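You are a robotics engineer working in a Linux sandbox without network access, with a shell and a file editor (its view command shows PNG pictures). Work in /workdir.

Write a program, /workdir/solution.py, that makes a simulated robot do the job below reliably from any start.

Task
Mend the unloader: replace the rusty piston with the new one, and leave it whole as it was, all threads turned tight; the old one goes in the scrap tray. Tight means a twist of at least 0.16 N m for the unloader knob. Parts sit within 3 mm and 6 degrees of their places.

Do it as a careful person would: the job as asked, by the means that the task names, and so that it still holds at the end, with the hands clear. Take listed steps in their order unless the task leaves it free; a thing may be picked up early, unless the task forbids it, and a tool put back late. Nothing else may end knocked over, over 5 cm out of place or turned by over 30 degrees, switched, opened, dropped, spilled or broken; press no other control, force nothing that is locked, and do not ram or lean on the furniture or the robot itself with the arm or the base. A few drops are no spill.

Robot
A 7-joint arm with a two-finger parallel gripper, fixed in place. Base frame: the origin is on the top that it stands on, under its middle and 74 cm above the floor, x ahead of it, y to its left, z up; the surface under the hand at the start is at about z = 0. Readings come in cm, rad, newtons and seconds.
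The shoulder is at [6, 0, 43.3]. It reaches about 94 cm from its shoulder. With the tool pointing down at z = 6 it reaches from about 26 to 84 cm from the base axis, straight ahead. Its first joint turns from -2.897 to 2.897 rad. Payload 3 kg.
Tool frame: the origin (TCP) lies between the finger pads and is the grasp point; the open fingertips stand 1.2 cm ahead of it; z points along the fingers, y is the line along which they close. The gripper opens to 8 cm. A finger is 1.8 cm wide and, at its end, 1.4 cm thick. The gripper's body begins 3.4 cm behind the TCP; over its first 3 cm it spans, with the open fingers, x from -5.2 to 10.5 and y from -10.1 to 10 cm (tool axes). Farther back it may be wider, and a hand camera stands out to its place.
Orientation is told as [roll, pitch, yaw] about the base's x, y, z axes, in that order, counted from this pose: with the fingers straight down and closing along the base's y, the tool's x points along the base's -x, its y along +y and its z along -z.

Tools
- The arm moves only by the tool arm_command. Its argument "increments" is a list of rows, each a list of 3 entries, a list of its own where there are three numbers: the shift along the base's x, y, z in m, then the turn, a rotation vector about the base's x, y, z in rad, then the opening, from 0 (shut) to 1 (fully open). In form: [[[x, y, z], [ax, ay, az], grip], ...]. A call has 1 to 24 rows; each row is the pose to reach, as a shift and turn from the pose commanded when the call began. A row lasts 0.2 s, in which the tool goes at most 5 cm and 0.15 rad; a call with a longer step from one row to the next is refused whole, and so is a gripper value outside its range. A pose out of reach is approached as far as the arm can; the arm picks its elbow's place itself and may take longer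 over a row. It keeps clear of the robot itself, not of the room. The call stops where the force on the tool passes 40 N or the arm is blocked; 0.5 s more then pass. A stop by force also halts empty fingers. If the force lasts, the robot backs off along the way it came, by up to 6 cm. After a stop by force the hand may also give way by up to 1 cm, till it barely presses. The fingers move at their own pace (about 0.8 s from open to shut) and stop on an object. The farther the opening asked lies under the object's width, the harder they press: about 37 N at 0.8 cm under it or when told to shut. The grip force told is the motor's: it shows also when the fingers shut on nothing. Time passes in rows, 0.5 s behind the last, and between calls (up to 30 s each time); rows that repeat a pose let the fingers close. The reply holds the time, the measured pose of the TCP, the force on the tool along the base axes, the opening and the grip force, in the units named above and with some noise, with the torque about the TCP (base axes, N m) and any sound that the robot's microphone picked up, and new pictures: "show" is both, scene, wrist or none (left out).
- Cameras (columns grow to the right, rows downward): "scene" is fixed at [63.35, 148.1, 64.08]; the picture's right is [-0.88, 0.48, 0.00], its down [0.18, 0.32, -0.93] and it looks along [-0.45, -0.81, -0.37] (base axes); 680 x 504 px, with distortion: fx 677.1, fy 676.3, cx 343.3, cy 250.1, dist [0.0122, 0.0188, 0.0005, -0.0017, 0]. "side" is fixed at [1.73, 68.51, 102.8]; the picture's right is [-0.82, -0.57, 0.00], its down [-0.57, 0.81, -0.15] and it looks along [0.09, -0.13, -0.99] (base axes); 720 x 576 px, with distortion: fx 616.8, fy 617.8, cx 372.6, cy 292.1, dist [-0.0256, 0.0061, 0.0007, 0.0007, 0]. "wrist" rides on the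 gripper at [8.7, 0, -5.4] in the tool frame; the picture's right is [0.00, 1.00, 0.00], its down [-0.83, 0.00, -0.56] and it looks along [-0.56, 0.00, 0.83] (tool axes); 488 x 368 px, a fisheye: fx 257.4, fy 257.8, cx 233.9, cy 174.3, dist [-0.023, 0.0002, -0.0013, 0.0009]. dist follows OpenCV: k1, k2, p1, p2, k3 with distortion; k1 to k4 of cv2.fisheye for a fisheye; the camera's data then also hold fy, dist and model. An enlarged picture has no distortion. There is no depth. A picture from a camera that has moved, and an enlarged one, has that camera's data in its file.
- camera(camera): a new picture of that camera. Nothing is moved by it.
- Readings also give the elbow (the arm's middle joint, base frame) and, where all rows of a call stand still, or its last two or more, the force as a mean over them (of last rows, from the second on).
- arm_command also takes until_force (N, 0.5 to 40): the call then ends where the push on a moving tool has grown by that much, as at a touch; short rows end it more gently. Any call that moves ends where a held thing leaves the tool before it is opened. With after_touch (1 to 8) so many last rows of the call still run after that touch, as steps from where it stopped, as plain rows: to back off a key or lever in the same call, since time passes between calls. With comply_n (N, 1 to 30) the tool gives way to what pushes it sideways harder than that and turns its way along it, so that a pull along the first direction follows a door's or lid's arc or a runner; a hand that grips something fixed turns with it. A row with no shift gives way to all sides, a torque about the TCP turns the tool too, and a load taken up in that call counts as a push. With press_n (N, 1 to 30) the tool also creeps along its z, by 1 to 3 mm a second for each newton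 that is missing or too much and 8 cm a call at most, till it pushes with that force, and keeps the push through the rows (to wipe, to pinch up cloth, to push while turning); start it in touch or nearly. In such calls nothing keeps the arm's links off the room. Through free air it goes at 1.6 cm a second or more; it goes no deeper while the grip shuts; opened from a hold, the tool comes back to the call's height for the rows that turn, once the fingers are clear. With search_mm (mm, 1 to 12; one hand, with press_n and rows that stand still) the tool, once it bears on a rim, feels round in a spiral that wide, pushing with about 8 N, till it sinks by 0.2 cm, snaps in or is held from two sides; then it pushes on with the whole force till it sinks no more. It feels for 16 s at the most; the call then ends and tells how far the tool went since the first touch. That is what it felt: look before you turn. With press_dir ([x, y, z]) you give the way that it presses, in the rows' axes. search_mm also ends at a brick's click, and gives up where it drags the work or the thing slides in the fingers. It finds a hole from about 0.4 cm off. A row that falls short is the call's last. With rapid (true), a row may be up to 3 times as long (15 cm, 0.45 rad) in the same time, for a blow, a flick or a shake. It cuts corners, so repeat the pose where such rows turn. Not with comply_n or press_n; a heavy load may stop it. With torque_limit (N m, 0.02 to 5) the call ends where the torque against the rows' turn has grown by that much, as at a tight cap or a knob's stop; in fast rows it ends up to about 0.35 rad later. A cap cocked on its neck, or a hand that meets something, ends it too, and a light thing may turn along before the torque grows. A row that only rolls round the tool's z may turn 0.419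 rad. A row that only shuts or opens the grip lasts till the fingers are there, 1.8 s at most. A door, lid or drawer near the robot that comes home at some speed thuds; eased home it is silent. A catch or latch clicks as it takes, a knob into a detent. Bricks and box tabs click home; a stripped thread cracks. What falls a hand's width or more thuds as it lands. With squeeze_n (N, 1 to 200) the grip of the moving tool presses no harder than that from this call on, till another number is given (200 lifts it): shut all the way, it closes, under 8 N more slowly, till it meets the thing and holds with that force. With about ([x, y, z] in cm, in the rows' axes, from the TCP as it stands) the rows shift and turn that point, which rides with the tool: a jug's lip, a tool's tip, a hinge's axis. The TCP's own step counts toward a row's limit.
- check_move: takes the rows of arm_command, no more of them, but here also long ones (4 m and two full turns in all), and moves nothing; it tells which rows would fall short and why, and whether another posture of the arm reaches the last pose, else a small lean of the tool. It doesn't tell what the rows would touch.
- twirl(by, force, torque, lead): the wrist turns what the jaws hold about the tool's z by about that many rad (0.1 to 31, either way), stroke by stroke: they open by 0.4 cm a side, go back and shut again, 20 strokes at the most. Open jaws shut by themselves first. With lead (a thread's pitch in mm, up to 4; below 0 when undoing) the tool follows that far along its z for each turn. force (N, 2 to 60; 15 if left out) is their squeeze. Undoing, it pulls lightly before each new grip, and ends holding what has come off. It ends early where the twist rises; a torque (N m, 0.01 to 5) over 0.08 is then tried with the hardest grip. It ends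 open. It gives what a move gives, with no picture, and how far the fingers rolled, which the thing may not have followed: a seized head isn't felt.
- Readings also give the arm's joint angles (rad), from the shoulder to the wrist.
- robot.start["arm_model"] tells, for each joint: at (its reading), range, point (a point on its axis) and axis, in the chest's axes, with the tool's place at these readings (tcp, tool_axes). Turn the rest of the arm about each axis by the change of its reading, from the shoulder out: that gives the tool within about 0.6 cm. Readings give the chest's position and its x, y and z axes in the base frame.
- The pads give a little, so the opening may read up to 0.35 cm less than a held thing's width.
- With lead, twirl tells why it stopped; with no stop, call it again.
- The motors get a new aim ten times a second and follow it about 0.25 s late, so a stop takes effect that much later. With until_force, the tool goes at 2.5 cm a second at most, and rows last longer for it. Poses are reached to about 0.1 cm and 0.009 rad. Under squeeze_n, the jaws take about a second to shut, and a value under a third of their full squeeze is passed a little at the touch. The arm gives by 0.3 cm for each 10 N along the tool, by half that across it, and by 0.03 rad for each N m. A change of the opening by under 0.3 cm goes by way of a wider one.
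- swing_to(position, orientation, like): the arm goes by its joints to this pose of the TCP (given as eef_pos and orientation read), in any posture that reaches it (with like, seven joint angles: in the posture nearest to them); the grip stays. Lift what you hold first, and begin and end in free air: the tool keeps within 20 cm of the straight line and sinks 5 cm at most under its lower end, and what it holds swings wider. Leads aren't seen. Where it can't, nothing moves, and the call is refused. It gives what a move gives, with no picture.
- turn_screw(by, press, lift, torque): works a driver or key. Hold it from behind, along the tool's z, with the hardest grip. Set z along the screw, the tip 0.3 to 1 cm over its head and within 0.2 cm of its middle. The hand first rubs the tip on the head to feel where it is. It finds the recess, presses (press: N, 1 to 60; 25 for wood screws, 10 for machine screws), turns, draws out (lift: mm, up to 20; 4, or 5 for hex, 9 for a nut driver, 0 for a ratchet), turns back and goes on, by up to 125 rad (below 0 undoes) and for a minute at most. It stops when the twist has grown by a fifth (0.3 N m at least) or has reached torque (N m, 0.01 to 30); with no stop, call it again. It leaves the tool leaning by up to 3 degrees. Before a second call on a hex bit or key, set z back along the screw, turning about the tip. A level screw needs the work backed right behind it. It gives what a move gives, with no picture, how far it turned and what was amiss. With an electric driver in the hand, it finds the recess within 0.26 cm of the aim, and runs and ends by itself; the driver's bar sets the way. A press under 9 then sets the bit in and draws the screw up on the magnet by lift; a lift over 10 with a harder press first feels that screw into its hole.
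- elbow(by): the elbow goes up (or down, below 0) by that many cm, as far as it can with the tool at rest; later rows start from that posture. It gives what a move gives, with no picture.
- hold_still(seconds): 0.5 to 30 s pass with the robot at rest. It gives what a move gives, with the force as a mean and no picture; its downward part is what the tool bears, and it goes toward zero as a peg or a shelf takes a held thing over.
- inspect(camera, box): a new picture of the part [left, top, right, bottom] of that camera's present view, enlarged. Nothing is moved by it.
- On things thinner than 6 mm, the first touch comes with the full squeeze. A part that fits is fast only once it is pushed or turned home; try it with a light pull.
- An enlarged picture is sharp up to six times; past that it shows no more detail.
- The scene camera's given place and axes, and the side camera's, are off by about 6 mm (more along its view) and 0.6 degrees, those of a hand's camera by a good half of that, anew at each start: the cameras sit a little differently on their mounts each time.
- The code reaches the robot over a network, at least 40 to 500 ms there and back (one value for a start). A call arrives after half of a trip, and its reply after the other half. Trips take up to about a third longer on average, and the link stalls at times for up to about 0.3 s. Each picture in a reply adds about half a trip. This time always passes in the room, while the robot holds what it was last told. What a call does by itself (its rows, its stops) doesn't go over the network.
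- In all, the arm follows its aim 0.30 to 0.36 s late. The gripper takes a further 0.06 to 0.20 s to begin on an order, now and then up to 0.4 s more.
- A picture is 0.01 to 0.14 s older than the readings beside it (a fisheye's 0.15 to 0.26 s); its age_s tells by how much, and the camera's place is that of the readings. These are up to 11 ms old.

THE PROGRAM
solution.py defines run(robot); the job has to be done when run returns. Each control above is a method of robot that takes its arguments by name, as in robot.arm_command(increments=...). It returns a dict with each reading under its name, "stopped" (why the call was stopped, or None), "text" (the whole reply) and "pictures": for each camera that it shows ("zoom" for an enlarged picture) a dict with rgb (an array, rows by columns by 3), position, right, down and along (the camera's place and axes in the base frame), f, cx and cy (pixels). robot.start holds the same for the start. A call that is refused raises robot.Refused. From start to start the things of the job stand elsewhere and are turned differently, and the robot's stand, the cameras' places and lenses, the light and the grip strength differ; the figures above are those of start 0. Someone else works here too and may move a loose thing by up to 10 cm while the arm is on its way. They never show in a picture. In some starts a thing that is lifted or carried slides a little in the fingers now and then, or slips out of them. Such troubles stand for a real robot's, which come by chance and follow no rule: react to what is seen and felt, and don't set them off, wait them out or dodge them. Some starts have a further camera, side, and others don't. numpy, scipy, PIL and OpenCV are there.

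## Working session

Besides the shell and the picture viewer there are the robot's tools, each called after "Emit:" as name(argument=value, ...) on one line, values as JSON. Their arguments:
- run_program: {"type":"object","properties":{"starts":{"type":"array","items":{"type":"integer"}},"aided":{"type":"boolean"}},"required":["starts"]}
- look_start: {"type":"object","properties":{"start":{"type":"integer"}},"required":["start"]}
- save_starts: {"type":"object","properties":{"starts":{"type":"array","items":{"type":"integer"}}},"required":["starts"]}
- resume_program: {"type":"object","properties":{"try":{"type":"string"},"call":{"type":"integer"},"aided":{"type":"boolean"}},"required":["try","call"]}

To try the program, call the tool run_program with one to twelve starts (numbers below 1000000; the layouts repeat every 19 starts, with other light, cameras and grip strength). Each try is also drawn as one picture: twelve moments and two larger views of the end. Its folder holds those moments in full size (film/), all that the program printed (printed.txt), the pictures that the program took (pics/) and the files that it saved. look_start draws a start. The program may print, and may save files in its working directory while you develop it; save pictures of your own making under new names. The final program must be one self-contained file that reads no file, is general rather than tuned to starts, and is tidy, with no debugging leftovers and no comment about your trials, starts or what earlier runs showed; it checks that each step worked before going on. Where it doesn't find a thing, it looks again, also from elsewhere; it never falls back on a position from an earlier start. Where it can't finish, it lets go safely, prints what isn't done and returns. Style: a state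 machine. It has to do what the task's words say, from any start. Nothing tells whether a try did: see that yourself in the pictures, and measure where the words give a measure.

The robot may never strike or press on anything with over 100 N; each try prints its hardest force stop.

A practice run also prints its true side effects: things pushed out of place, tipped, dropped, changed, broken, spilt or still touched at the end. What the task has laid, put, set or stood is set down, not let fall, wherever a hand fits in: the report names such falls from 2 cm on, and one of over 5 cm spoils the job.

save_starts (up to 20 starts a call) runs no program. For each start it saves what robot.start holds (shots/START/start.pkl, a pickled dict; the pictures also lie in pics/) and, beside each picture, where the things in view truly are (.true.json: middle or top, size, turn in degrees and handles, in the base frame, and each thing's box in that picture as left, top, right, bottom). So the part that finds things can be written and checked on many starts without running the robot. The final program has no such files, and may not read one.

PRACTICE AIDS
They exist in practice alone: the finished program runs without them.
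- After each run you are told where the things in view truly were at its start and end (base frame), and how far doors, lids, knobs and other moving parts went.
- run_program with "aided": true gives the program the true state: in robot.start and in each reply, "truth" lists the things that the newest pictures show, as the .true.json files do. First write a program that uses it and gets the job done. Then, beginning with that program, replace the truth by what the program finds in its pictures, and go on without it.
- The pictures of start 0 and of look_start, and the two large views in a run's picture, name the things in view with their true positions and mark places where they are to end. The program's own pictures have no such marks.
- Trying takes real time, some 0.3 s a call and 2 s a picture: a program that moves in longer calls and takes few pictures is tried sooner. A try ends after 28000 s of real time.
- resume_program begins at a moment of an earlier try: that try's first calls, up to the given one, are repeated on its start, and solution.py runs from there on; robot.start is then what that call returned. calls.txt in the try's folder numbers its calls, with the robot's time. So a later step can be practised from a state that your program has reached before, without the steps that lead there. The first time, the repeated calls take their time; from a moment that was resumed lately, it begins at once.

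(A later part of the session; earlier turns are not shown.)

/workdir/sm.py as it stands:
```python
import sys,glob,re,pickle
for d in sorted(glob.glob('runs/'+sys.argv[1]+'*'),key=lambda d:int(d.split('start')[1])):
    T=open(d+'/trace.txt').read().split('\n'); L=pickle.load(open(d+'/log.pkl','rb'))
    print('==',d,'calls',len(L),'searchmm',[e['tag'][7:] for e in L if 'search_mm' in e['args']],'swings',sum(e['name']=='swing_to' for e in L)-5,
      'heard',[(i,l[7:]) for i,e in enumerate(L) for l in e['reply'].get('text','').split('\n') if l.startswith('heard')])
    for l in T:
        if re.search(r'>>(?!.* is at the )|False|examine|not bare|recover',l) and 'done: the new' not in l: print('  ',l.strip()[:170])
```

```bash
cd /workdir && ls && wc -l src/*.py solution.py && python sm.py 017
```

```text
cal.pkl
cal2.pkl
dev_tail.py
dl.py
dv.py
e1.py
e2.py
e3.py
e4.py
e5.py
e6.py
e7.py
e8.py
lg.py
lib0.py
lib1.py
logw.py
mk.sh
mont.py
ov.py
pics
plt.py
rep.py
runs
shots
sm.py
solution.py
src
start0
t1.py
t10.py
t11.py
t12.py
t13.py
t14.py
t15.py
t16.py
t17.py
t18.py
t19.py
t2.py
t20.py
t21.py
t22.py
t3.py
t4.py
t5.py
t6.py
t7.py
t8.py
t9.py
v
v1.py
v2.py
v3.py
x1.py
    53 src/a_head.py
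   285 src/b_vision.py
   243 src/c_arm.py
   165 src/d_bench.py
   250 src/e_plan.py
   553 src/f_job.py
  1602 solution.py
  3151 total
== runs/017_start2 calls 494 searchmm ['new piston'] swings 0 heard [(150, 'thud')]
   >> put_on_bench: the part left the fingers
   [151 t261] recover spring
   156 confirm False [  9.66 -50.63   1.  ] ax[-0.55  0.84  0.  ] s0.80 | true [9.6, -50.7, 1.0] tilt 90 yaw 33.0
   162 examine True [  9.65 -50.62   1.07] ax[ 0.54 -0.84  0.01] s0.71 | true [9.6, -50.7, 1.0] tilt 90 yaw 33.0
   177 confirm False [  8.   -56.94   1.08] ax[-0.07 -1.    0.01] s0.00 | true [7.7, -56.9, 1.0] tilt 90 yaw -4.0
   180 confirm False [  7.76 -56.88   1.  ] ax[0.06 1.   0.  ] s0.79 | true [7.7, -56.9, 1.0] tilt 90 yaw -4.0
   186 examine True [  7.79 -56.88   1.1 ] ax[0.05 1.   0.05] s0.68 | true [7.7, -56.9, 1.0] tilt 90 yaw -4.0
   not bare (array([  8.03, -56.97,   0.  ]),)
   not bare (array([ 14.03, -58.97,   0.  ]),)
   not bare (array([ 28.03, -32.97,   0.  ]),)
   not bare (array([ 34.03, -34.97,   0.  ]),)
   not bare (array([ 28.03, -26.97,   0.  ]),)
   not bare (array([ 34.03, -28.97,   0.  ]),)
   not bare (array([ 38.03, -38.97,   0.  ]),)
   not bare (array([ 36.03, -52.97,   0.  ]),)
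   >> put_on_bench: the part left the fingers
   [212 t382] recover spring
   217 confirm False [ 16.21 -48.02   1.8 ] ax[-0.03  1.    0.  ] s0.50 | true [36.2, -52.3, 1.0] tilt 90 yaw 99.0
   224 examine False [ 16.21 -48.02   1.8 ] ax[-0.03  1.    0.  ] s0.50 | true [36.2, -52.3, 1.0] tilt 90 yaw 99.0
   227 confirm False [ 15.59 -48.63   1.8 ] ax[-0.  1.  0.] s0.55 | true [36.2, -52.3, 1.0] tilt 90 yaw 99.0
   233 examine False None | true [36.2, -52.3, 1.0] tilt 90 yaw 99.0
   239 confirm False [ 36.31 -52.33   1.  ] ax[0.99 0.16 0.  ] s0.87 | true [36.2, -52.3, 1.0] tilt 90 yaw 99.0
   245 examine True [ 36.27 -52.25   1.09] ax[0.99 0.15 0.01] s0.75 | true [36.2, -52.3, 1.0] tilt 90 yaw 99.0
   >> put_on_bench: the part left the fingers
   [256 t479] recover spring
   262 confirm False [ 36.71 -52.77   1.  ] ax[-1.   0.1  0. ] s0.87 | true [36.6, -52.8, 1.0] tilt 90 yaw -95.0
   268 examine True [ 36.65 -52.7    1.08] ax[ 1.   -0.1   0.01] s0.72 | true [36.6, -52.8, 1.0] tilt 90 yaw -95.0
   >> put_on_bench: the part left the fingers
   [280 t526] recover spring
   285 confirm False [ 36.83 -53.     1.  ] ax[-0.99  0.1   0.  ] s0.86 | true [36.7, -53.0, 1.0] tilt 90 yaw -96.0
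   291 examine True [ 36.82 -52.96   1.08] ax[ 0.99 -0.11  0.02] s0.73 | true [36.7, -53.0, 1.0] tilt 90 yaw -96.0
   >> the knob took a twist of 0.60 N m
== runs/017_start3 calls 328 searchmm [] swings 0 heard []
   >> the knob took a twist of 0.40 N m
== runs/017_start4 calls 331 searchmm [] swings 0 heard []
   >> the knob took a twist of 0.38 N m
== runs/017_start5 calls 332 searchmm ['new piston'] swings 0 heard []
   >> the knob took a twist of 0.55 N m
== runs/017_start7 calls 324 searchmm ['new piston'] swings 0 heard []
   >> the knob took a twist of 0.72 N m
== runs/017_start8 calls 338 searchmm ['new piston'] swings 0 heard []
   41 confirm False None | true [60.0, 11.0, 9.7] tilt 0 yaw 180.0
   >> the knob took a twist of 1.18 N m
== runs/017_start12 calls 344 searchmm ['new piston', 'spring'] swings 0 heard []
   >> the spring has slid by 0.2 cm and 0.17 rad in the fingers
   >> the knob took a twist of 0.46 N m
== runs/017_start27 calls 297 searchmm [] swings 0 heard []
   >> insert: the part left the fingers
   [185 t272] recover new piston
   189 confirm False None | true [90.6, 35.1, 0.9] tilt 90 yaw -137.0
   192 confirm False [88.78 37.02  0.9 ] ax[-0.67  0.75  0.  ] s0.61 | true [90.6, 35.1, 0.9] tilt 90 yaw -137.0
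   192 examine False [88.78 37.02  0.9 ] ax[-0.67  0.75  0.  ] s0.61 | true [90.6, 35.1, 0.9] tilt 90 yaw -137.0
   212 confirm False None | true [90.6, 35.1, 0.9] tilt 90 yaw -137.0
   218 examine False None | true [90.6, 35.1, 0.9] tilt 90 yaw -137.0
   224 examine False None | true [90.6, 35.1, 0.9] tilt 90 yaw -137.0
   229 confirm False [90.81 35.48  0.9 ] ax[ 0.67 -0.74  0.  ] s0.81 | true [90.6, 35.1, 0.9] tilt 90 yaw -137.0
   229 examine False [90.81 35.48  0.9 ] ax[ 0.67 -0.74  0.  ] s0.81 | true [90.6, 35.1, 0.9] tilt 90 yaw -137.0
   235 confirm False [87.69  6.36  0.9 ] ax[-1.    0.06  0.  ] s0.25 | true [90.6, 35.1, 0.9] tilt 90 yaw -137.0
   235 examine False [87.69  6.36  0.9 ] ax[-1.    0.06  0.  ] s0.25 | true [90.6, 35.1, 0.9] tilt 90 yaw -137.0
   248 confirm False None | true [90.6, 35.1, 0.9] tilt 90 yaw -137.0
   254 examine False None | true [90.6, 35.1, 0.9] tilt 90 yaw -137.0
   256 confirm False None | true [90.6, 35.1, 0.9] tilt 90 yaw -137.0
   262 examine False None | true [90.6, 35.1, 0.9] tilt 90 yaw -137.0
   270 confirm False [90.32 35.04  0.9 ] ax[ 0.68 -0.74  0.  ] s0.78 | true [90.6, 35.1, 0.9] tilt 90 yaw -137.0
   270 examine False [90.32 35.04  0.9 ] ax[ 0.68 -0.74  0.  ] s0.78 | true [90.6, 35.1, 0.9] tilt 90 yaw -137.0
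   270 confirm False [63.3  11.37  1.7 ] ax[-1.   -0.07  0.  ] s0.28 | true [90.6, 35.1, 0.9] tilt 90 yaw -137.0
   277 examine False None | true [90.6, 35.1, 0.9] tilt 90 yaw -137.0
   288 confirm False [61.42 13.95  1.7 ] ax[-0.89  0.45  0.  ] s0.25 | true [90.6, 35.1, 0.9] tilt 90 yaw -137.0
   294 examine False None | true [90.6, 35.1, 0.9] tilt 90 yaw -137.0
   294 confirm False [94.43  4.68  2.5 ] ax[ 0.  0. -1.] s0.38 | true [90.6, 35.1, 0.9] tilt 90 yaw -137.0
   294 examine False [94.43  4.68  2.5 ] ax[ 0.  0. -1.] s0.38 | true [90.6, 35.1, 0.9] tilt 90 yaw -137.0
   294 confirm False [89.52  5.54  0.9 ] ax[-0.99 -0.16  0.  ] s0.32 | true [90.6, 35.1, 0.9] tilt 90 yaw -137.0
   294 examine False [89.52  5.54  0.9 ] ax[-0.99 -0.16  0.  ] s0.32 | true [90.6, 35.1, 0.9] tilt 90 yaw -137.0
   >> stopped, as the new piston was not found; not done: new piston to the unloader, spring to the unloader, knob to the unloader, tightening the knob
== runs/017_start31 calls 341 searchmm [] swings 0 heard []
   >> the knob took a twist of 0.55 N m
```

```bash
cd /workdir && cat src/a_head.py src/b_vision.py
```

```text
"""Mends the unloader: knob and spring off, rusty piston to the scrap tray, new piston in,
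spring and knob back on, knob turned tight.  Lengths are in cm, angles in rad."""
from contextlib import suppress
from dataclasses import dataclass, field

import cv2
import numpy as np
from scipy import ndimage
from scipy.optimize import least_squares
from scipy.spatial.transform import Rotation

EAST, NORTH, UP = np.eye(3)
TOOL_DOWN = np.diag([-1.0, 1.0, -1.0])      # the tool's axes at orientation [0, 0, 0]
RANDOM = np.random.default_rng(0)


def unit(v):
    return v / np.maximum(np.linalg.norm(v, axis=-1, keepdims=True), 1e-9)


def dot(a, b):
    return np.sum(a * b, axis=-1, keepdims=True)


def wrap(angle):
    return (angle + np.pi) % (2 * np.pi) - np.pi


def ramp(x, low, high):
    return np.clip((x - low) / (high - low), 0, 1)


def heading(angle):
    return np.stack([np.cos(angle), np.sin(angle), np.zeros_like(angle)], axis=-1)


def bearing(v):
    return np.arctan2(v[1], v[0])


def at_height(point, z):
    return np.array([point[0], point[1], z], float)


def apart(a, b):
    """Distance as seen from above."""
    return np.linalg.norm(a[..., :2] - b[..., :2], axis=-1)


def lattice(*ranges):
    return np.stack(np.meshgrid(*ranges, indexing="ij"), axis=-1).reshape(-1, len(ranges))


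# ---------------------------------------------------------------- pictures

# How well a pixel fits a colour, from r = log(R/G), b = log(B/G) and light = log(G).
COLOURS = {
    "deep red": lambda r, b, light: ramp(r, 0.3, 0.7) * ramp(r + 2 * b, 0.05, 0.4),
    "red": lambda r, b, light: (ramp(r, 0.1, 0.3) * ramp(r + b, -0.08, 0.17)
                                * ramp(r + 2 * b, -0.7, -0.35)),
    "yellow": lambda r, b, light: ramp(-b, 0.45, 0.85) * ramp(-r, -0.7, -0.45),
    "green": lambda r, b, light: ramp(-r, 0.0, 0.4) * ramp(-r - b, 0.15, 0.45),
    "brown": lambda r, b, light: (ramp(r, 0.26, 0.38) * ramp(r + b, -0.4, -0.22)
                                  * ramp(-light - 3 * r, -6.1, -5.7)),
    "orange": lambda r, b, light: (ramp(r, 0.3, 0.45) * ramp(-r - 2 * b, -0.5, -0.25)
                                   * ramp(r + b, -0.05, 0.1)),
    "wood": lambda r, b, light: (ramp(-abs(r - 0.16), -0.17, -0.12) * ramp(r - b, 0.17, 0.25)
                                 * ramp(b, -0.62, -0.52) * ramp(light, 3.5, 3.9)),
    "white": lambda r, b, light: ramp(-np.hypot(r, b), -0.24, -0.16) * ramp(light, 4.3, 4.6),
    "steel": lambda r, b, light: ramp(b - r, -0.32, -0.16) * ramp(r, -0.25, -0.15),
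    "grey": lambda r, b, light: ramp(b - r, -0.15, -0.03) * ramp(-light, -5.0, -4.7),
}
WOOD_TINT = np.array([0.16, 0.0, -0.32])


class Picture:
    """A camera's picture, with the camera's model and its colour layers."""

    def __init__(self, data, tool=np.eye(3), shift=np.zeros(3), cast=np.zeros(3)):
        self.tool = tool
        self.eye = data["position"] + tool @ shift
        self.axes = np.array([data["right"], data["down"], data["along"]])
        self.focal = np.array([data["f"], data.get("fy", data["f"])])
        self.middle = np.array([data["cx"], data["cy"]])
        self.fisheye = data.get("model") == "fisheye"
        self.dist = np.array(data.get("dist", np.zeros(5)), float)
        rgb = cv2.GaussianBlur(data["rgb"].astype(np.float32), (0, 0), 0.7)
        self.log = np.log(rgb + 8) - cast.astype(np.float32)
        self.size = np.array(rgb.shape[1::-1])
        self.layers = {}

    def project(self, points):
        local = (points - self.eye) @ self.axes.T
        k = self.dist
        if self.fisheye:
            aside = np.maximum(np.linalg.norm(local[..., :2], axis=-1, keepdims=True), 1e-9)
            angle = np.arctan2(aside, local[..., 2:])
            flat = local[..., :2] / aside * angle * np.polyval([*k[::-1], 1], angle ** 2)
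        else:
            flat = local[..., :2] / np.maximum(local[..., 2:], 1e-3)
            if k.any():
                flat = flat * np.polyval([k[4], k[1], k[0], 1], np.minimum(dot(flat, flat), 1))
        return flat * self.focal + self.middle

    def on_level(self, pixels, z):
        """Where the rays through these pixels meet the height z."""
        pixels = np.array(pixels, float).reshape(-1, 1, 2)
        matrix = np.array([[self.focal[0], 0, self.middle[0]],
                           [0, self.focal[1], self.middle[1]], [0, 0, 1]])
        model = cv2.fisheye if self.fisheye else cv2
        flat = model.undistortPoints(pixels, matrix, self.dist)[:, 0]
        rays = np.c_[flat, np.ones(len(flat))] @ self.axes
        return self.eye + rays * (z - self.eye[2]) / np.minimum(rays[:, 2:], -1e-3)

    def shows(self, points, border=0):
        pixels = self.project(points)
        return np.all((pixels >= border) & (pixels <= self.size - 1 - border), axis=-1)

    def scale(self, point):
        """Pixels for each cm at that point."""
        return self.focal[0] / np.linalg.norm(point - self.eye)

    def colour(self, name):
        if name not in self.layers:
            red, green, blue = cv2.split(self.log)
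            self.layers[name] = COLOURS[name](red - green, blue - green, green)
        return self.layers[name]

    def sample(self, layer, points):
        pixels = self.project(points).astype(np.float32)
        grid = pixels.reshape(-1, pixels.shape[-2], 2)
        values = cv2.remap(layer, grid, None, cv2.INTER_LINEAR, borderMode=cv2.BORDER_REPLICATE)
        return values.reshape(pixels.shape[:-1] + layer.shape[2:])

    def blobs(self, name, smallest, largest, z):
        """Patches of a colour, as points at the height z; their areas are bounded in cm^2."""
        mask = (self.colour(name) > 0.4).astype(np.uint8)
        mask = cv2.morphologyEx(mask, cv2.MORPH_CLOSE, np.ones((3, 3), np.uint8))
        count, _, stats, middles = cv2.connectedComponentsWithStats(mask)
        if count < 2:
            return []
        found = zip(self.on_level(middles[1:], z), stats[1:, cv2.CC_STAT_AREA])
        return [point for point, area in found if smallest < area / self.scale(point) ** 2 < largest]

    def wood_cast(self):
        """The camera's colour cast, judged by the bench's wood."""
        wood = self.log[self.colour("wood") > 0.5]
        if len(wood) < 2000:
            return np.zeros(3)
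        return np.clip(np.median(wood - wood[:, 1:2], axis=0) - WOOD_TINT, -0.1, 0.1)


# ---------------------------------------------------------------- fitting round parts

@dataclass
class Pose:
    """A round part's middle and its axis, from foot to top."""
    centre: np.ndarray
    axis: np.ndarray = field(default_factory=UP.copy)
    score: float = 0.0

    @property
    def tilt(self):
        return np.arccos(np.clip(self.axis[2], -1, 1))


@dataclass
class Shape:
    """A round part: its profile as (radius, height) corners, its rings as (height, width) if
    only they have the colour, and whether its foot is an open mouth."""
    colour: str
    profile: tuple
    rings: tuple = ()
    mouth: bool = False

    def __post_init__(self):
        self.radius = max(r for r, _ in self.profile)
        self.length = self.profile[-1][1]

    def half_height(self, axis):
        """How far its middle is above what it rests on."""
        rise = np.minimum(abs(axis[..., 2]), 1)
        return rise * self.length / 2 + np.sqrt(1 - rise ** 2) * self.radius

    def skin(self, pose):
        """Points all over it."""
        first = unit(np.cross(pose.axis, [0.6, 0.7, 0.01]))
        angle, along = lattice(np.arange(10) * np.pi / 5, np.linspace(-0.5, 0.5, 5)).T[:, :, None]
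        radial = np.cos(angle) * first + np.sin(angle) * np.cross(pose.axis, first)
        return pose.centre + self.radius * radial + self.length * along * pose.axis

    def edges(self, centre, axis, eye, reach):
        """The edges seen from eye, for many poses at once: their points, outward directions,
        weights as a step in the part's colour and weights as any step."""
        centre, axis = centre[:, None], axis[:, None]
        sight = eye - centre
        front = unit(sight - dot(sight, axis) * axis)
        side = np.cross(axis, front)
        distance = dot(sight, front)
        above = dot(sight, axis) + self.length / 2
        angles = (np.arange(20)[:, None] + 0.5) * np.pi / 10
        pieces = []

        def add(radial, r, z, tangent, outward, coloured, plain, band=0.0):
            points = centre + r * radial + (z - self.length / 2) * axis
            across = unit(np.cross(tangent, points - eye))
            across = across * np.sign(dot(across, outward))
            if band:
                points = points + across * np.maximum(reach, band / 2 * dot(across, outward))
            ones = np.ones(points.shape[:2] + (1,))
            pieces.append((points, across, coloured * ones, plain * ones))

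        def facing(normal, r, z):
            return normal[0] * (distance * np.cos(angles) - r) + normal[1] * (above - z)

        corners = np.array([(0, 0), *self.profile, (0, self.length)], float)
        steps = np.diff(corners, axis=0)
        normals = unit(steps[:, ::-1] * [1, -1])
        radial = np.cos(angles) * front + np.sin(angles) * side
        around = np.cos(angles) * side - np.sin(angles) * front
        painted = float(not self.rings)
        for (r, z), lower, upper in zip(self.profile, normals, normals[1:]):
            if lower[0] * upper[1] - lower[1] * upper[0] > 0.45:
                first, second = (ramp(facing(n, r, z), -0.5, 0.5) for n in (lower, upper))
                rim, crease = abs(first - second), first * second
                outward = (lower + upper)[0] * radial + (lower + upper)[1] * axis
                arc = r * np.pi / 10
                add(radial, r, z, around, outward, painted * rim * arc, (rim + 0.3 * crease) * arc)
        for (r, z), (widening, rise) in zip(corners, steps):
            if rise > 0.5 and abs(widening) < 0.2:
                share = (np.arange(8)[:, None] + 0.5) / 8
                cosine = np.minimum(r / distance, 1)
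                for sign in (-1, 1):
                    limb = cosine * front + sign * np.sqrt(1 - cosine ** 2) * side
                    add(limb, r + share * widening, z + share * rise, axis, limb,
                        painted * rise / 8, rise / 8)
        for z, band in self.rings:
            seen = ramp(facing((1, 0), self.radius, z), 0, 0.3 * distance) * self.radius * np.pi / 10
            for sign in (-1, 1):
                add(radial, self.radius, z, around, sign * axis, seen, 0, band)
        return [np.concatenate(column, axis=1) for column in zip(*pieces)]

    def match(self, picture, centre, axis, reach):
        """How well the picture's edges, felt reach cm to either side, fit each pose (up to 1)."""
        scale = picture.scale(centre[0])
        reach = max(reach, 1 / scale)
        key = (self.colour, round(reach * scale))
        if key not in picture.layers:
            widening = round(max(0, reach - 0.08) * scale / 2) if self.rings else 0
            colour = cv2.dilate(picture.colour(self.colour), np.ones((2 * widening + 1,) * 2))
            picture.layers[key] = cv2.GaussianBlur(np.dstack([colour, picture.log]), (0, 0), key[1] / 2)
        points, across, coloured, plain = self.edges(centre, axis, picture.eye, reach)
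        step = (picture.sample(picture.layers[key], points - reach * across)
                - picture.sample(picture.layers[key], points + reach * across))
        contrast = np.linalg.norm(step[..., 1:], axis=-1)
        by_colour = np.sum(coloured[..., 0] * step[..., 0], axis=1) / (coloured.sum((1, 2)) + 0.5)
        by_edge = np.sum(plain[..., 0] * contrast / (contrast + 0.25), axis=1) / plain.sum((1, 2))
        total = 0.6 * by_colour + 0.4 * by_edge
        if self.mouth:
            ends = centre[:, None] + axis[:, None] * np.array([[-0.5], [0.5]]) * self.length
            facing = dot(unit(picture.eye - ends), axis[:, None])[..., 0] * [-1, 1]
            painted = picture.sample(picture.layers[key], ends)[..., 0]
            total -= 0.2 * np.sum(ramp(facing, 0.1, 0.4) * abs(painted - [0, 1]), axis=1)
        return total


def climb(score, count, stages, crowd=120):
    """Maximises score(trials, stage) over count numbers of about unit size, by keeping the
    best of random trials again and again."""
    mean, spread = np.zeros(count), np.eye(count)
    for stage in stages:
        for _ in range(5):
            trials = RANDOM.multivariate_normal(mean, spread, crowd, check_valid="ignore")
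            trials[0] = mean
            merit = score(trials, stage) - 0.004 * np.sum(trials ** 2, axis=1)
            best = trials[np.argsort(-merit)[:crowd // 8]]
            spread = 0.3 * spread + 0.8 * (best - mean).T @ (best - mean) / len(best)
            mean = best.mean(axis=0)
    return mean, float(score(mean[None], stages[-1])[0])


def fit(shape, pictures, pose, slides, leans=(), stages=(0.3, 0.15, 0.08, 0.05)):
    """The best pose near pose; its centre may go along slides and its axis along leans."""
    ways = np.array([[*s, 0, 0, 0] for s in slides] + [[0, 0, 0, *s] for s in leans], float)

    def poses(trials):
        change = trials @ ways
        return pose.centre + change[:, :3], unit(pose.axis + change[:, 3:])

    def score(trials, reach):
        return np.mean([shape.match(p, *poses(trials), reach) for p in pictures], axis=0)

    best, value = climb(score, len(ways), stages)
    centre, axis = poses(best[None])
    return Pose(centre[0], axis[0], value)


def fit_any(shape, pictures, centres, axes, tries=4):
    """The best pose of all, from a heap of guesses; only several views let it leave their level."""
    scores = np.mean([np.concatenate([shape.match(p, centres[i:i + 500], axes[i:i + 500], 0.3)
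                                      for i in range(0, len(axes), 500)]) for p in pictures], axis=0)
    found = []
    for _ in range(tries):
        best = np.argmax(scores)
        pose = Pose(centres[best], axes[best])
        if len(pictures) > 1:
            first = unit(np.cross(pose.axis, [0.6, 0.7, 0.01]))
            leans = 0.25 * np.array([first, np.cross(pose.axis, first)])
            found.append(fit(shape, pictures, pose, 0.4 * np.eye(3), leans))
        else:
            leans = [0.25 * np.cross(UP, pose.axis)]
            found.append(fit(shape, pictures, pose, [0.4 * EAST, 0.4 * NORTH], leans, (0.3, 0.15)))
        scores[(np.linalg.norm(centres - pose.centre, axis=1) < 1.5) & (axes @ pose.axis > 0.8)] = -1
    return max(found, key=lambda pose: pose.score)


def fit_mount(shape, pictures, pose):
    """From views all round an upright part: its place and the hand camera's shift (tool axes)."""
    def score(trials, reach):
        centres = pose.centre + 0.4 * trials[:, :2] @ [EAST, NORTH]
        axes = np.tile(UP, (len(trials), 1))
        return np.mean([shape.match(p, centres - 0.4 * trials[:, 2:] @ p.tool.T, axes, reach)
                        for p in pictures], axis=0)

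    best, value = climb(score, 5, (0.4, 0.2, 0.1, 0.05, 0.05))
    return Pose(pose.centre + 0.4 * best[:2] @ [EAST, NORTH], score=value), 0.4 * best[2:]


PISTON_PROFILE = ((0.76, 0), (0.9, 0.15), (0.9, 3.8), (0.59, 3.85), (0.59, 4.88), (0.48, 5.0))
KNOB = Shape("red", ((1.9, 0), (1.9, 1.0), (2.0, 1.5), (2.0, 5.35), (1.67, 5.8)), mouth=True)
SPRING = Shape("yellow", ((0.87, 0), (1.0, 0.12), (1.0, 2.68), (0.87, 2.8)))
OLD_PISTON = Shape("brown", PISTON_PROFILE)
NEW_PISTON = Shape("green", PISTON_PROFILE, ((0.66, 0.24), (1.67, 0.24)))
# What tells the pistons when they sit in the bore.
OLD_CROWN = Shape("brown", ((0.9, 0), (0.9, 1.3), (0.59, 1.35), (0.59, 2.38), (0.48, 2.5)))
NEW_CROWN = Shape("steel", ((0.59, 0), (0.5, 0.1)))
```

```bash
cd /workdir && cat src/c_arm.py src/d_bench.py
```

```text
# ---------------------------------------------------------------- the arm
# A hand pose is [x, y, z, roll, pitch, yaw]; its yaw is never wrapped, so it tells the wrist's turn.

class Trouble(Exception):
    """A move did not go as it should."""


class Slipped(Trouble):
    """The part is no longer in the fingers."""


class Impossible(Exception):
    """The job cannot be finished."""


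def hand_at(position, yaw, pitch=0.0, roll=0.0):
    return np.array([*position, roll, pitch, yaw], float)


def shifted(hand, offset):
    return hand + np.r_[offset, 0, 0, 0]


def turn_of(hand):
    return Rotation.from_euler("xyz", hand[3:])


def axes_of(hand):
    return turn_of(hand).as_matrix() @ TOOL_DOWN


def between(start, end, step, turn):
    """Evenly spaced poses after start, up to end."""
    way = end - start
    count = np.ceil(max(1, np.linalg.norm(way[:3]) / step, np.linalg.norm(way[3:]) / turn))
    return [start + way * (i + 1) / count for i in range(int(count))]


class Linkage:
    """The arm's joints, to foresee its posture."""
    WRIST_TURNS = (-1.4, 2.9)       # yaw beyond the arm's bearing that keeps the last joint free

    def __init__(self, start):
        model = start["arm_model"]
        chest, axes = np.array(start["chest position"]), np.array(start["chest axes"])
        self.zero = np.array(model["at"])
        self.low, self.high = np.array(model["range"]).T
        self.points = chest + np.array(model["point"]) @ axes
        self.axes = unit(np.array(model["axis"]) @ axes)
        self.tcp = np.array(start["eef_pos"], float)
        self.tool = Rotation.from_euler("xyz", start["orientation"]).as_matrix()
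        self.shoulder = self.points[0]
        self.heights = np.arange(0, 50, 3.0)
        self.nearest = [self.least_reach(z) for z in self.heights]

    def bearing_of(self, point):
        return bearing(point[:3] - self.shoulder)

    def forward(self, joints):
        """The joints' points and axes, and the tool's place and turn."""
        turns = Rotation.from_rotvec(self.axes * (joints - self.zero)[:, None]).as_matrix()
        turn, offset, points, axes = np.eye(3), np.zeros(3), [], []
        for point, axis, own in zip(self.points, self.axes, turns):
            points.append(turn @ point + offset)
            axes.append(turn @ axis)
            turn = turn @ own
            offset = points[-1] - turn @ point
        return np.array(points), np.array(axes), turn @ self.tcp + offset, turn @ self.tool

    def solve(self, joints, hand, rounds=3, free=np.ones(7)):
        """The nearest joint angles for a hand pose."""
        wanted = turn_of(hand).as_matrix()
        for _ in range(rounds):
            points, axes, tcp, tool = self.forward(joints)
            error = np.r_[(hand[:3] - tcp) / 30, Rotation.from_matrix(wanted @ tool.T).as_rotvec()]
            effect = np.c_[np.cross(axes, tcp - points) / 30, axes].T * free
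            step = effect.T @ np.linalg.solve(effect @ effect.T + 1e-3 * np.eye(6), error)
            joints = joints + step / max(1, 2 * np.abs(step).max())
        return joints

    def upright(self, hand):
        """The posture for a hand pose with the elbow straight above the line of reach."""
        towards = self.bearing_of(hand)
        guess = np.array([towards, 0.5, 0, 2.0, 0, 0.6, towards - hand[5]])
        return self.solve(guess, hand, 8, np.arange(7) != 2)

    def slack(self, joints, hand):
        """How far the joints are from their ends; below 0 if the pose is not reached."""
        if np.linalg.norm(self.forward(joints)[2] - hand[:3]) > 0.5:
            return -1.0
        margins = np.minimum(joints - self.low, self.high - joints)
        return float(np.min(margins - [0.1, 0.1, 0.1, 0.03, 0.1, 0.05, 0.35]))

    def least_reach(self, z):
        hands = (hand_at(at_height(self.shoulder + r * EAST, z), 0) for r in np.arange(20, 40, 0.5))
        return next(apart(h, self.shoulder) for h in hands if self.slack(self.upright(h), h) > 0)

    def outward(self, hand):
        """The pose, moved away from the shoulder if the arm cannot fold that far."""
        missing = np.interp(hand[2], self.heights, self.nearest) - apart(hand, self.shoulder)
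        return shifted(hand, max(missing, 0) * heading(self.bearing_of(hand)))

    def yaws(self, point, like=None):
        """Comfortable yaws over a point: a fan of them, or the one equal to like."""
        low, high = self.bearing_of(point) + np.array(self.WRIST_TURNS)
        if like is None:
            return np.linspace(low, high, 19)
        middle = (low + high) / 2
        return [yaw for yaw in [middle + wrap(like - middle)] if low - 0.3 < yaw < high + 0.3]


class Arm:
    """Moves the hand, keeps track of the commanded pose, and takes the hand camera's pictures."""

    def __init__(self, robot):
        self.robot = robot
        self.reply = robot.start
        self.linkage = Linkage(robot.start)
        self.aim = np.r_[self.reply["eef_pos"], self.reply["orientation"]]
        untwisted = self.linkage.bearing_of(self.aim) - self.joints[6]
        self.aim[5] = untwisted + wrap(self.aim[5] - untwisted)
        self.opening = self.width
        self.holding = False
        self.shift, self.cast = np.zeros(3), np.zeros(3)
        self.first_view = robot.start["pictures"]["wrist"]
        self.first_hand = self.hand

    @property
    def hand(self):
        hand = np.r_[self.reply["eef_pos"], self.reply["orientation"]]
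        hand[5] = self.aim[5] + wrap(hand[5] - self.aim[5])
        return hand

    @property
    def joints(self):
        return np.array(self.reply["joint angles"])

    @property
    def width(self):
        return self.reply["grip_width"]

    def call(self, name, **arguments):
        try:
            self.reply = getattr(self.robot, name)(**arguments)
        except self.robot.Refused as refusal:
            raise Trouble(f"{name} was refused: {refusal}") from refusal
        return not self.reply["stopped"] and "out of reach" not in self.reply["text"]

    def check_hold(self):
        if self.holding and (self.width < 0.8 or "left the tool" in self.reply["text"]):
            self.holding = False
            raise Slipped("the part left the fingers")

    def rows(self, hands, **options):
        """Goes through these poses; tells whether it got to the end."""
        back = turn_of(self.aim).inv()
        opening = min(1.0, self.opening / 8)
        rows = [[((hand - self.aim)[:3] / 100).tolist(), (turn_of(hand) * back).as_rotvec().tolist(),
                 opening] for hand in hands]
        done = self.call("arm_command", increments=rows, **options)
        if done:
            self.aim = hands[-1].copy()
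        else:
            yaw = self.reply["orientation"][2]
            self.aim = min([self.aim, *hands], key=lambda hand: abs(wrap(hand[5] - yaw)))
            self.aim = self.hand
        self.check_hold()
        return done

    def attempt(self, *route, step=3.5, turn=0.13, hold=0, **options):
        """Follows the route's corners; tells whether it got to the end."""
        hands = [hand for a, b in zip((self.aim, *route), route) for hand in between(a, b, step, turn)]
        hands += [route[-1]] * hold
        each = min(24, int(2.9 / turn)) if abs(route[-1][5] - self.aim[5]) > 2.9 else 24
        return all(self.rows(hands[i:i + each], **options) for i in range(0, len(hands), each))

    def go(self, *route, **options):
        if not self.attempt(*route, **options):
            raise Trouble(f"a move stopped short: {self.reply['stopped'] or 'out of reach'}")

    def settle(self, hand):
        """Goes to a pose nearby and corrects what the joints' friction leaves."""
        self.go(hand, step=1.5, hold=2)
        for _ in range(3):
            error = hand - self.hand
            if np.linalg.norm(error[:2]) < 0.05 and abs(error[2]) < 0.15:
                break
            self.go(self.aim + 0.8 * error, hold=2)
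        self.aim = hand.copy()

    def swing(self, hand):
        """Goes to a pose by the joints, into the upright posture."""
        orientation = [float(angle) for angle in wrap(hand[3:])]
        done = self.call("swing_to", position=hand[:3].tolist(), orientation=orientation,
                         like=self.linkage.upright(hand).tolist())
        self.aim = hand.copy()
        if not done:
            self.aim = self.hand
            raise Trouble("a swing stopped short")
        self.check_hold()

    def open(self, width):
        self.holding = False
        self.opening = min(width, 8.0)
        self.rows([self.aim])

    def shut(self, squeeze):
        self.opening = 0.0
        self.rows([self.aim], squeeze_n=squeeze)

    def rest(self, seconds=0.5):
        self.call("hold_still", seconds=seconds)
        self.check_hold()

    def twist(self):
        """The lasting torque about the upright, as the median of a few readings."""
        readings = []
        for _ in range(3):
            self.rest()
            readings.append(self.reply["torque"][2])
        return float(np.median(readings))

    def foresee(self, hand):
        """The hand camera as it would stand at a hand pose."""
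        turn = axes_of(hand) @ axes_of(self.first_hand).T
        view = {key: turn @ self.first_view[key] for key in ("right", "down", "along")}
        view["position"] = hand[:3] + turn @ (self.first_view["position"] - self.first_hand[:3])
        return Picture({**self.first_view, **view}, axes_of(hand), self.shift)

    def look(self):
        data = self.robot.camera(camera="wrist")["pictures"]["wrist"]
        return Picture(data, axes_of(self.hand), self.shift, self.cast)

    def zoom(self, point, radius):
        """An enlarged picture of what lies within radius of a point."""
        view = self.foresee(self.hand)
        half = min(radius * view.scale(point), 150)
        middle = np.clip(view.project(point), half, view.size - half)
        box = [int(edge) for edge in (*(middle - half), *(middle + half))]
        data = self.robot.inspect(camera="wrist", box=box)["pictures"]["zoom"]
        return Picture(data, axes_of(self.hand), self.shift, self.cast)


# ---------------------------------------------------------------- the bench

def solid(low, high, spacing=1.5):
    """Points all over the faces of a box."""
    points = lattice(*(np.linspace(a, b, int(np.ceil((b - a) / spacing)) + 1)
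                       for a, b in zip(low, high)))
    return points[np.any((points == low) | (points == high), axis=1)]


def box_distance(points, low, high):
    beyond = np.maximum(np.subtract(low, points), np.subtract(points, high))
    return np.linalg.norm(np.maximum(beyond, 0), axis=-1) + np.minimum(beyond.max(axis=-1), 0)


@dataclass
class Frame:
    """Where a thing stands on the bench, and which way its length runs."""
    origin: np.ndarray
    yaw: float
    score: float = 0.0

    @property
    def axes(self):
        return np.array([heading(self.yaw), heading(self.yaw + np.pi / 2), UP])

    def outer(self, points):
        return self.origin + np.asarray(points) @ self.axes

    def inner(self, points):
        return (points - self.origin) @ self.axes.T


TRAY_SIZE = np.array([13.0, 10.0, 3.2])
TRAY_FLOOR = 0.4
PLATE_SIZE = np.array([10.0, 8.0, 0.8])
NECK_TOP = 7.9
UNLOADER = (((-2.1, -1.9, 0.8), (2.1, 1.9, 5.6)),       # body, ports and neck, in the plate's frame
            ((-5.2, -1.1, 2.4), (5.2, 1.1, 4.7)),
            ((-1.6, -1.6, 5.6), (1.6, 1.6, NECK_TOP)))
LEAFLET_HALF = 21.0
LEAFLET_RISE = np.array([0.0, 13.4, 26.5])      # from its foot to its top edge
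STAND = np.vstack([solid((-20, -14, 5), (15, 23, 10), 2.5), solid((-1, -7, 10), (13, 7, 30), 2.5)])


def border(size, margin, z):
    """Points round a rectangle that is grown by margin."""
    spots = lattice(np.linspace(-1, 1, 7), np.linspace(-1, 1, 6))
    spots = spots[np.abs(spots).max(axis=1) == 1] * (size[:2] / 2 + margin)
    return np.c_[spots, np.full(len(spots), z)]


def on_leaflet(across, up):
    spots = lattice(across, up)
    return np.outer(spots[:, 0], EAST) + np.outer(spots[:, 1], LEAFLET_RISE)


# What is seen on and round a thing: (points in its frame, colour, whether they have that colour).
TRAY_LOOK = ((np.vstack([border(TRAY_SIZE, -0.6, z) for z in (0, TRAY_SIZE[2])]), "orange", True),
             (np.vstack([border(TRAY_SIZE, 0.7, z) for z in (0, TRAY_SIZE[2])]), "orange", False))
PLATE_LOOK = ((border(PLATE_SIZE, -0.4, PLATE_SIZE[2]), "grey", True),
              (border(PLATE_SIZE, 0.6, PLATE_SIZE[2]), "grey", False))
ACROSS = np.linspace(1 - LEAFLET_HALF, LEAFLET_HALF - 1, 8)
LEAFLET_LOOK = ((on_leaflet(ACROSS, [0.1, 0.35, 0.65]), "white", True),
                (on_leaflet(ACROSS, [0.04]), "wood", False),
                (on_leaflet(ACROSS, [0]) - 1.2 * NORTH, "wood", True),
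                (on_leaflet([-LEAFLET_HALF - 1.5, LEAFLET_HALF + 1.5], [0, 0.1, 0.2]), "wood", True))


def fit_frame(look, pictures, places, least):
    """The frame, near one of the places (x, y, yaw), where a thing's look is best matched."""
    def score(trials):
        x, y, yaw = trials.T[:, :, None]
        origin, total = x[..., None] * EAST + y[..., None] * NORTH, 1.0
        for points, colour, present in look:
            world = (origin + points[:, :1] * heading(yaw) + points[:, 1:2] * heading(yaw + np.pi / 2)
                     + points[:, 2:] * UP)
            seen = np.array([picture.shows(world) for picture in pictures])
            fits = np.array([picture.sample(picture.colour(colour), world) for picture in pictures])
            fits = fits if present else 1 - fits
            total = total * np.sum(seen * fits, axis=(0, 2)) / (np.sum(seen, axis=(0, 2)) + 3)
        return total

    def refine(place):
        scale = np.array([1.5, 1.5, 0.12])
        best, value = climb(lambda trials, _: score(place + trials * scale), 3, (0, 0))
        return (value, *(place + best * scale))

    found = max(refine(place) for place in places[np.argsort(-score(places))[:3]])
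    value, x, y, yaw = max(found, refine(np.add(found[1:], [0, 0, np.pi / 2])))
    return Frame(np.array([x, y, 0]), yaw, value) if value > least else None


def places_round(middle, reach):
    steps = np.arange(-reach, reach + 1, 3.0)
    return lattice(middle[0] + steps, middle[1] + steps, np.arange(6) * np.pi / 6)


class Bench:
    """A map round the unloader: its plate, the tray, the leaflet, bare wood and other things."""
    CELL, SPAN = 0.5, 48

    def __init__(self, axis, pictures):
        self.axis = at_height(axis, 0)
        self.plate = fit_frame(PLATE_LOOK, pictures, places_round(self.axis, 0), 0.15)
        self.tray = fit_frame(TRAY_LOOK, pictures, places_round(self.axis, 39), 0.4)
        away, distance, aside = lattice(np.radians(np.arange(0, 360, 10)), np.arange(6, 40, 2.0),
                                        np.arange(-28, 29, 4)).T
        feet = (self.axis + distance[:, None] * heading(away)
                + aside[:, None] * heading(away - np.pi / 2))
        self.leaflet = fit_frame(LEAFLET_LOOK, pictures, np.c_[feet[:, :2], away - np.pi / 2], 0.2)

        steps = np.arange(-self.SPAN, self.SPAN, self.CELL)
        self.grid = self.axis + lattice(steps, steps, [0]).reshape(len(steps), len(steps), 3)
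        self.wood = np.any([picture.shows(self.grid)
                            & (picture.sample(picture.colour("wood"), self.grid) > 0.5)
                            for picture in pictures], axis=0) & ~self.under_leaflet(self.grid)
        known = self.under_leaflet(self.grid, 3) | (apart(self.grid, self.axis) < 9)
        if self.tray:
            known |= self.in_tray(self.grid, -4)
        self.bulky = ndimage.binary_opening(~self.wood & ~known, np.ones((6, 6)))

    def cell(self, points):
        index = np.round((points - self.grid[0, 0])[..., :2] / self.CELL).astype(int)
        return tuple(np.moveaxis(np.clip(index, 0, len(self.grid) - 1), -1, 0))

    def under_leaflet(self, points, margin=0.0):
        if self.leaflet is None:
            return np.zeros(points.shape[:-1], bool)
        local = self.leaflet.inner(points)
        return (abs(local[..., 0]) < LEAFLET_HALF + margin) & (local[..., 1] > -margin)

    def in_tray(self, points, margin=0.0):
        return np.all(abs(self.tray.inner(points)[..., :2]) < TRAY_SIZE[:2] / 2 - margin, axis=-1)

    def on_plate(self, points, margin=0.0):
        return np.all(abs(self.plate.inner(points)[..., :2]) < PLATE_SIZE[:2] / 2 - margin, axis=-1)

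    def in_unloader(self, points):
        local = self.plate.inner(points)
        return np.any([box_distance(local, *box) < 0.3 for box in UNLOADER], axis=0)

    def level(self, points):
        """The height of what a part rests on at these places."""
        return np.where(self.on_plate(points), PLATE_SIZE[2], self.in_tray(points) * TRAY_FLOOR)

    def room(self, points):
        """How far these places are from anything but bare wood."""
        free = self.wood & ~self.in_tray(self.grid, -0.5) & ~self.on_plate(self.grid, -0.5)
        return self.CELL * ndimage.distance_transform_edt(free)[self.cell(points)]

    def obstacles(self):
        """Points on everything that stays in its place."""
        walls = solid(TRAY_SIZE * [-0.5, -0.5, 0], TRAY_SIZE * [0.5, 0.5, 1], 0.8)
        walls = self.tray.outer(walls)
        clouds = [STAND, walls[~self.in_tray(walls, 0.1)],
                  self.grid[::4, ::4][self.bulky[::4, ::4]] + 5.5 * UP,
                  self.plate.outer(solid(PLATE_SIZE * [-0.5, -0.5, 0], PLATE_SIZE * [0.5, 0.5, 1], 1)),
                  *(self.plate.outer(solid(*box, 1)) for box in UNLOADER)]
        if self.leaflet:
            board = on_leaflet(np.linspace(-LEAFLET_HALF, LEAFLET_HALF, 22), np.linspace(0, 1, 16))
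            wall = lattice(np.arange(-45, 46, 5), [LEAFLET_RISE[1] + 6], np.arange(5, 70, 5))
            clouds += [self.leaflet.outer(board), self.leaflet.outer(wall)]
        return np.vstack(clouds)
```

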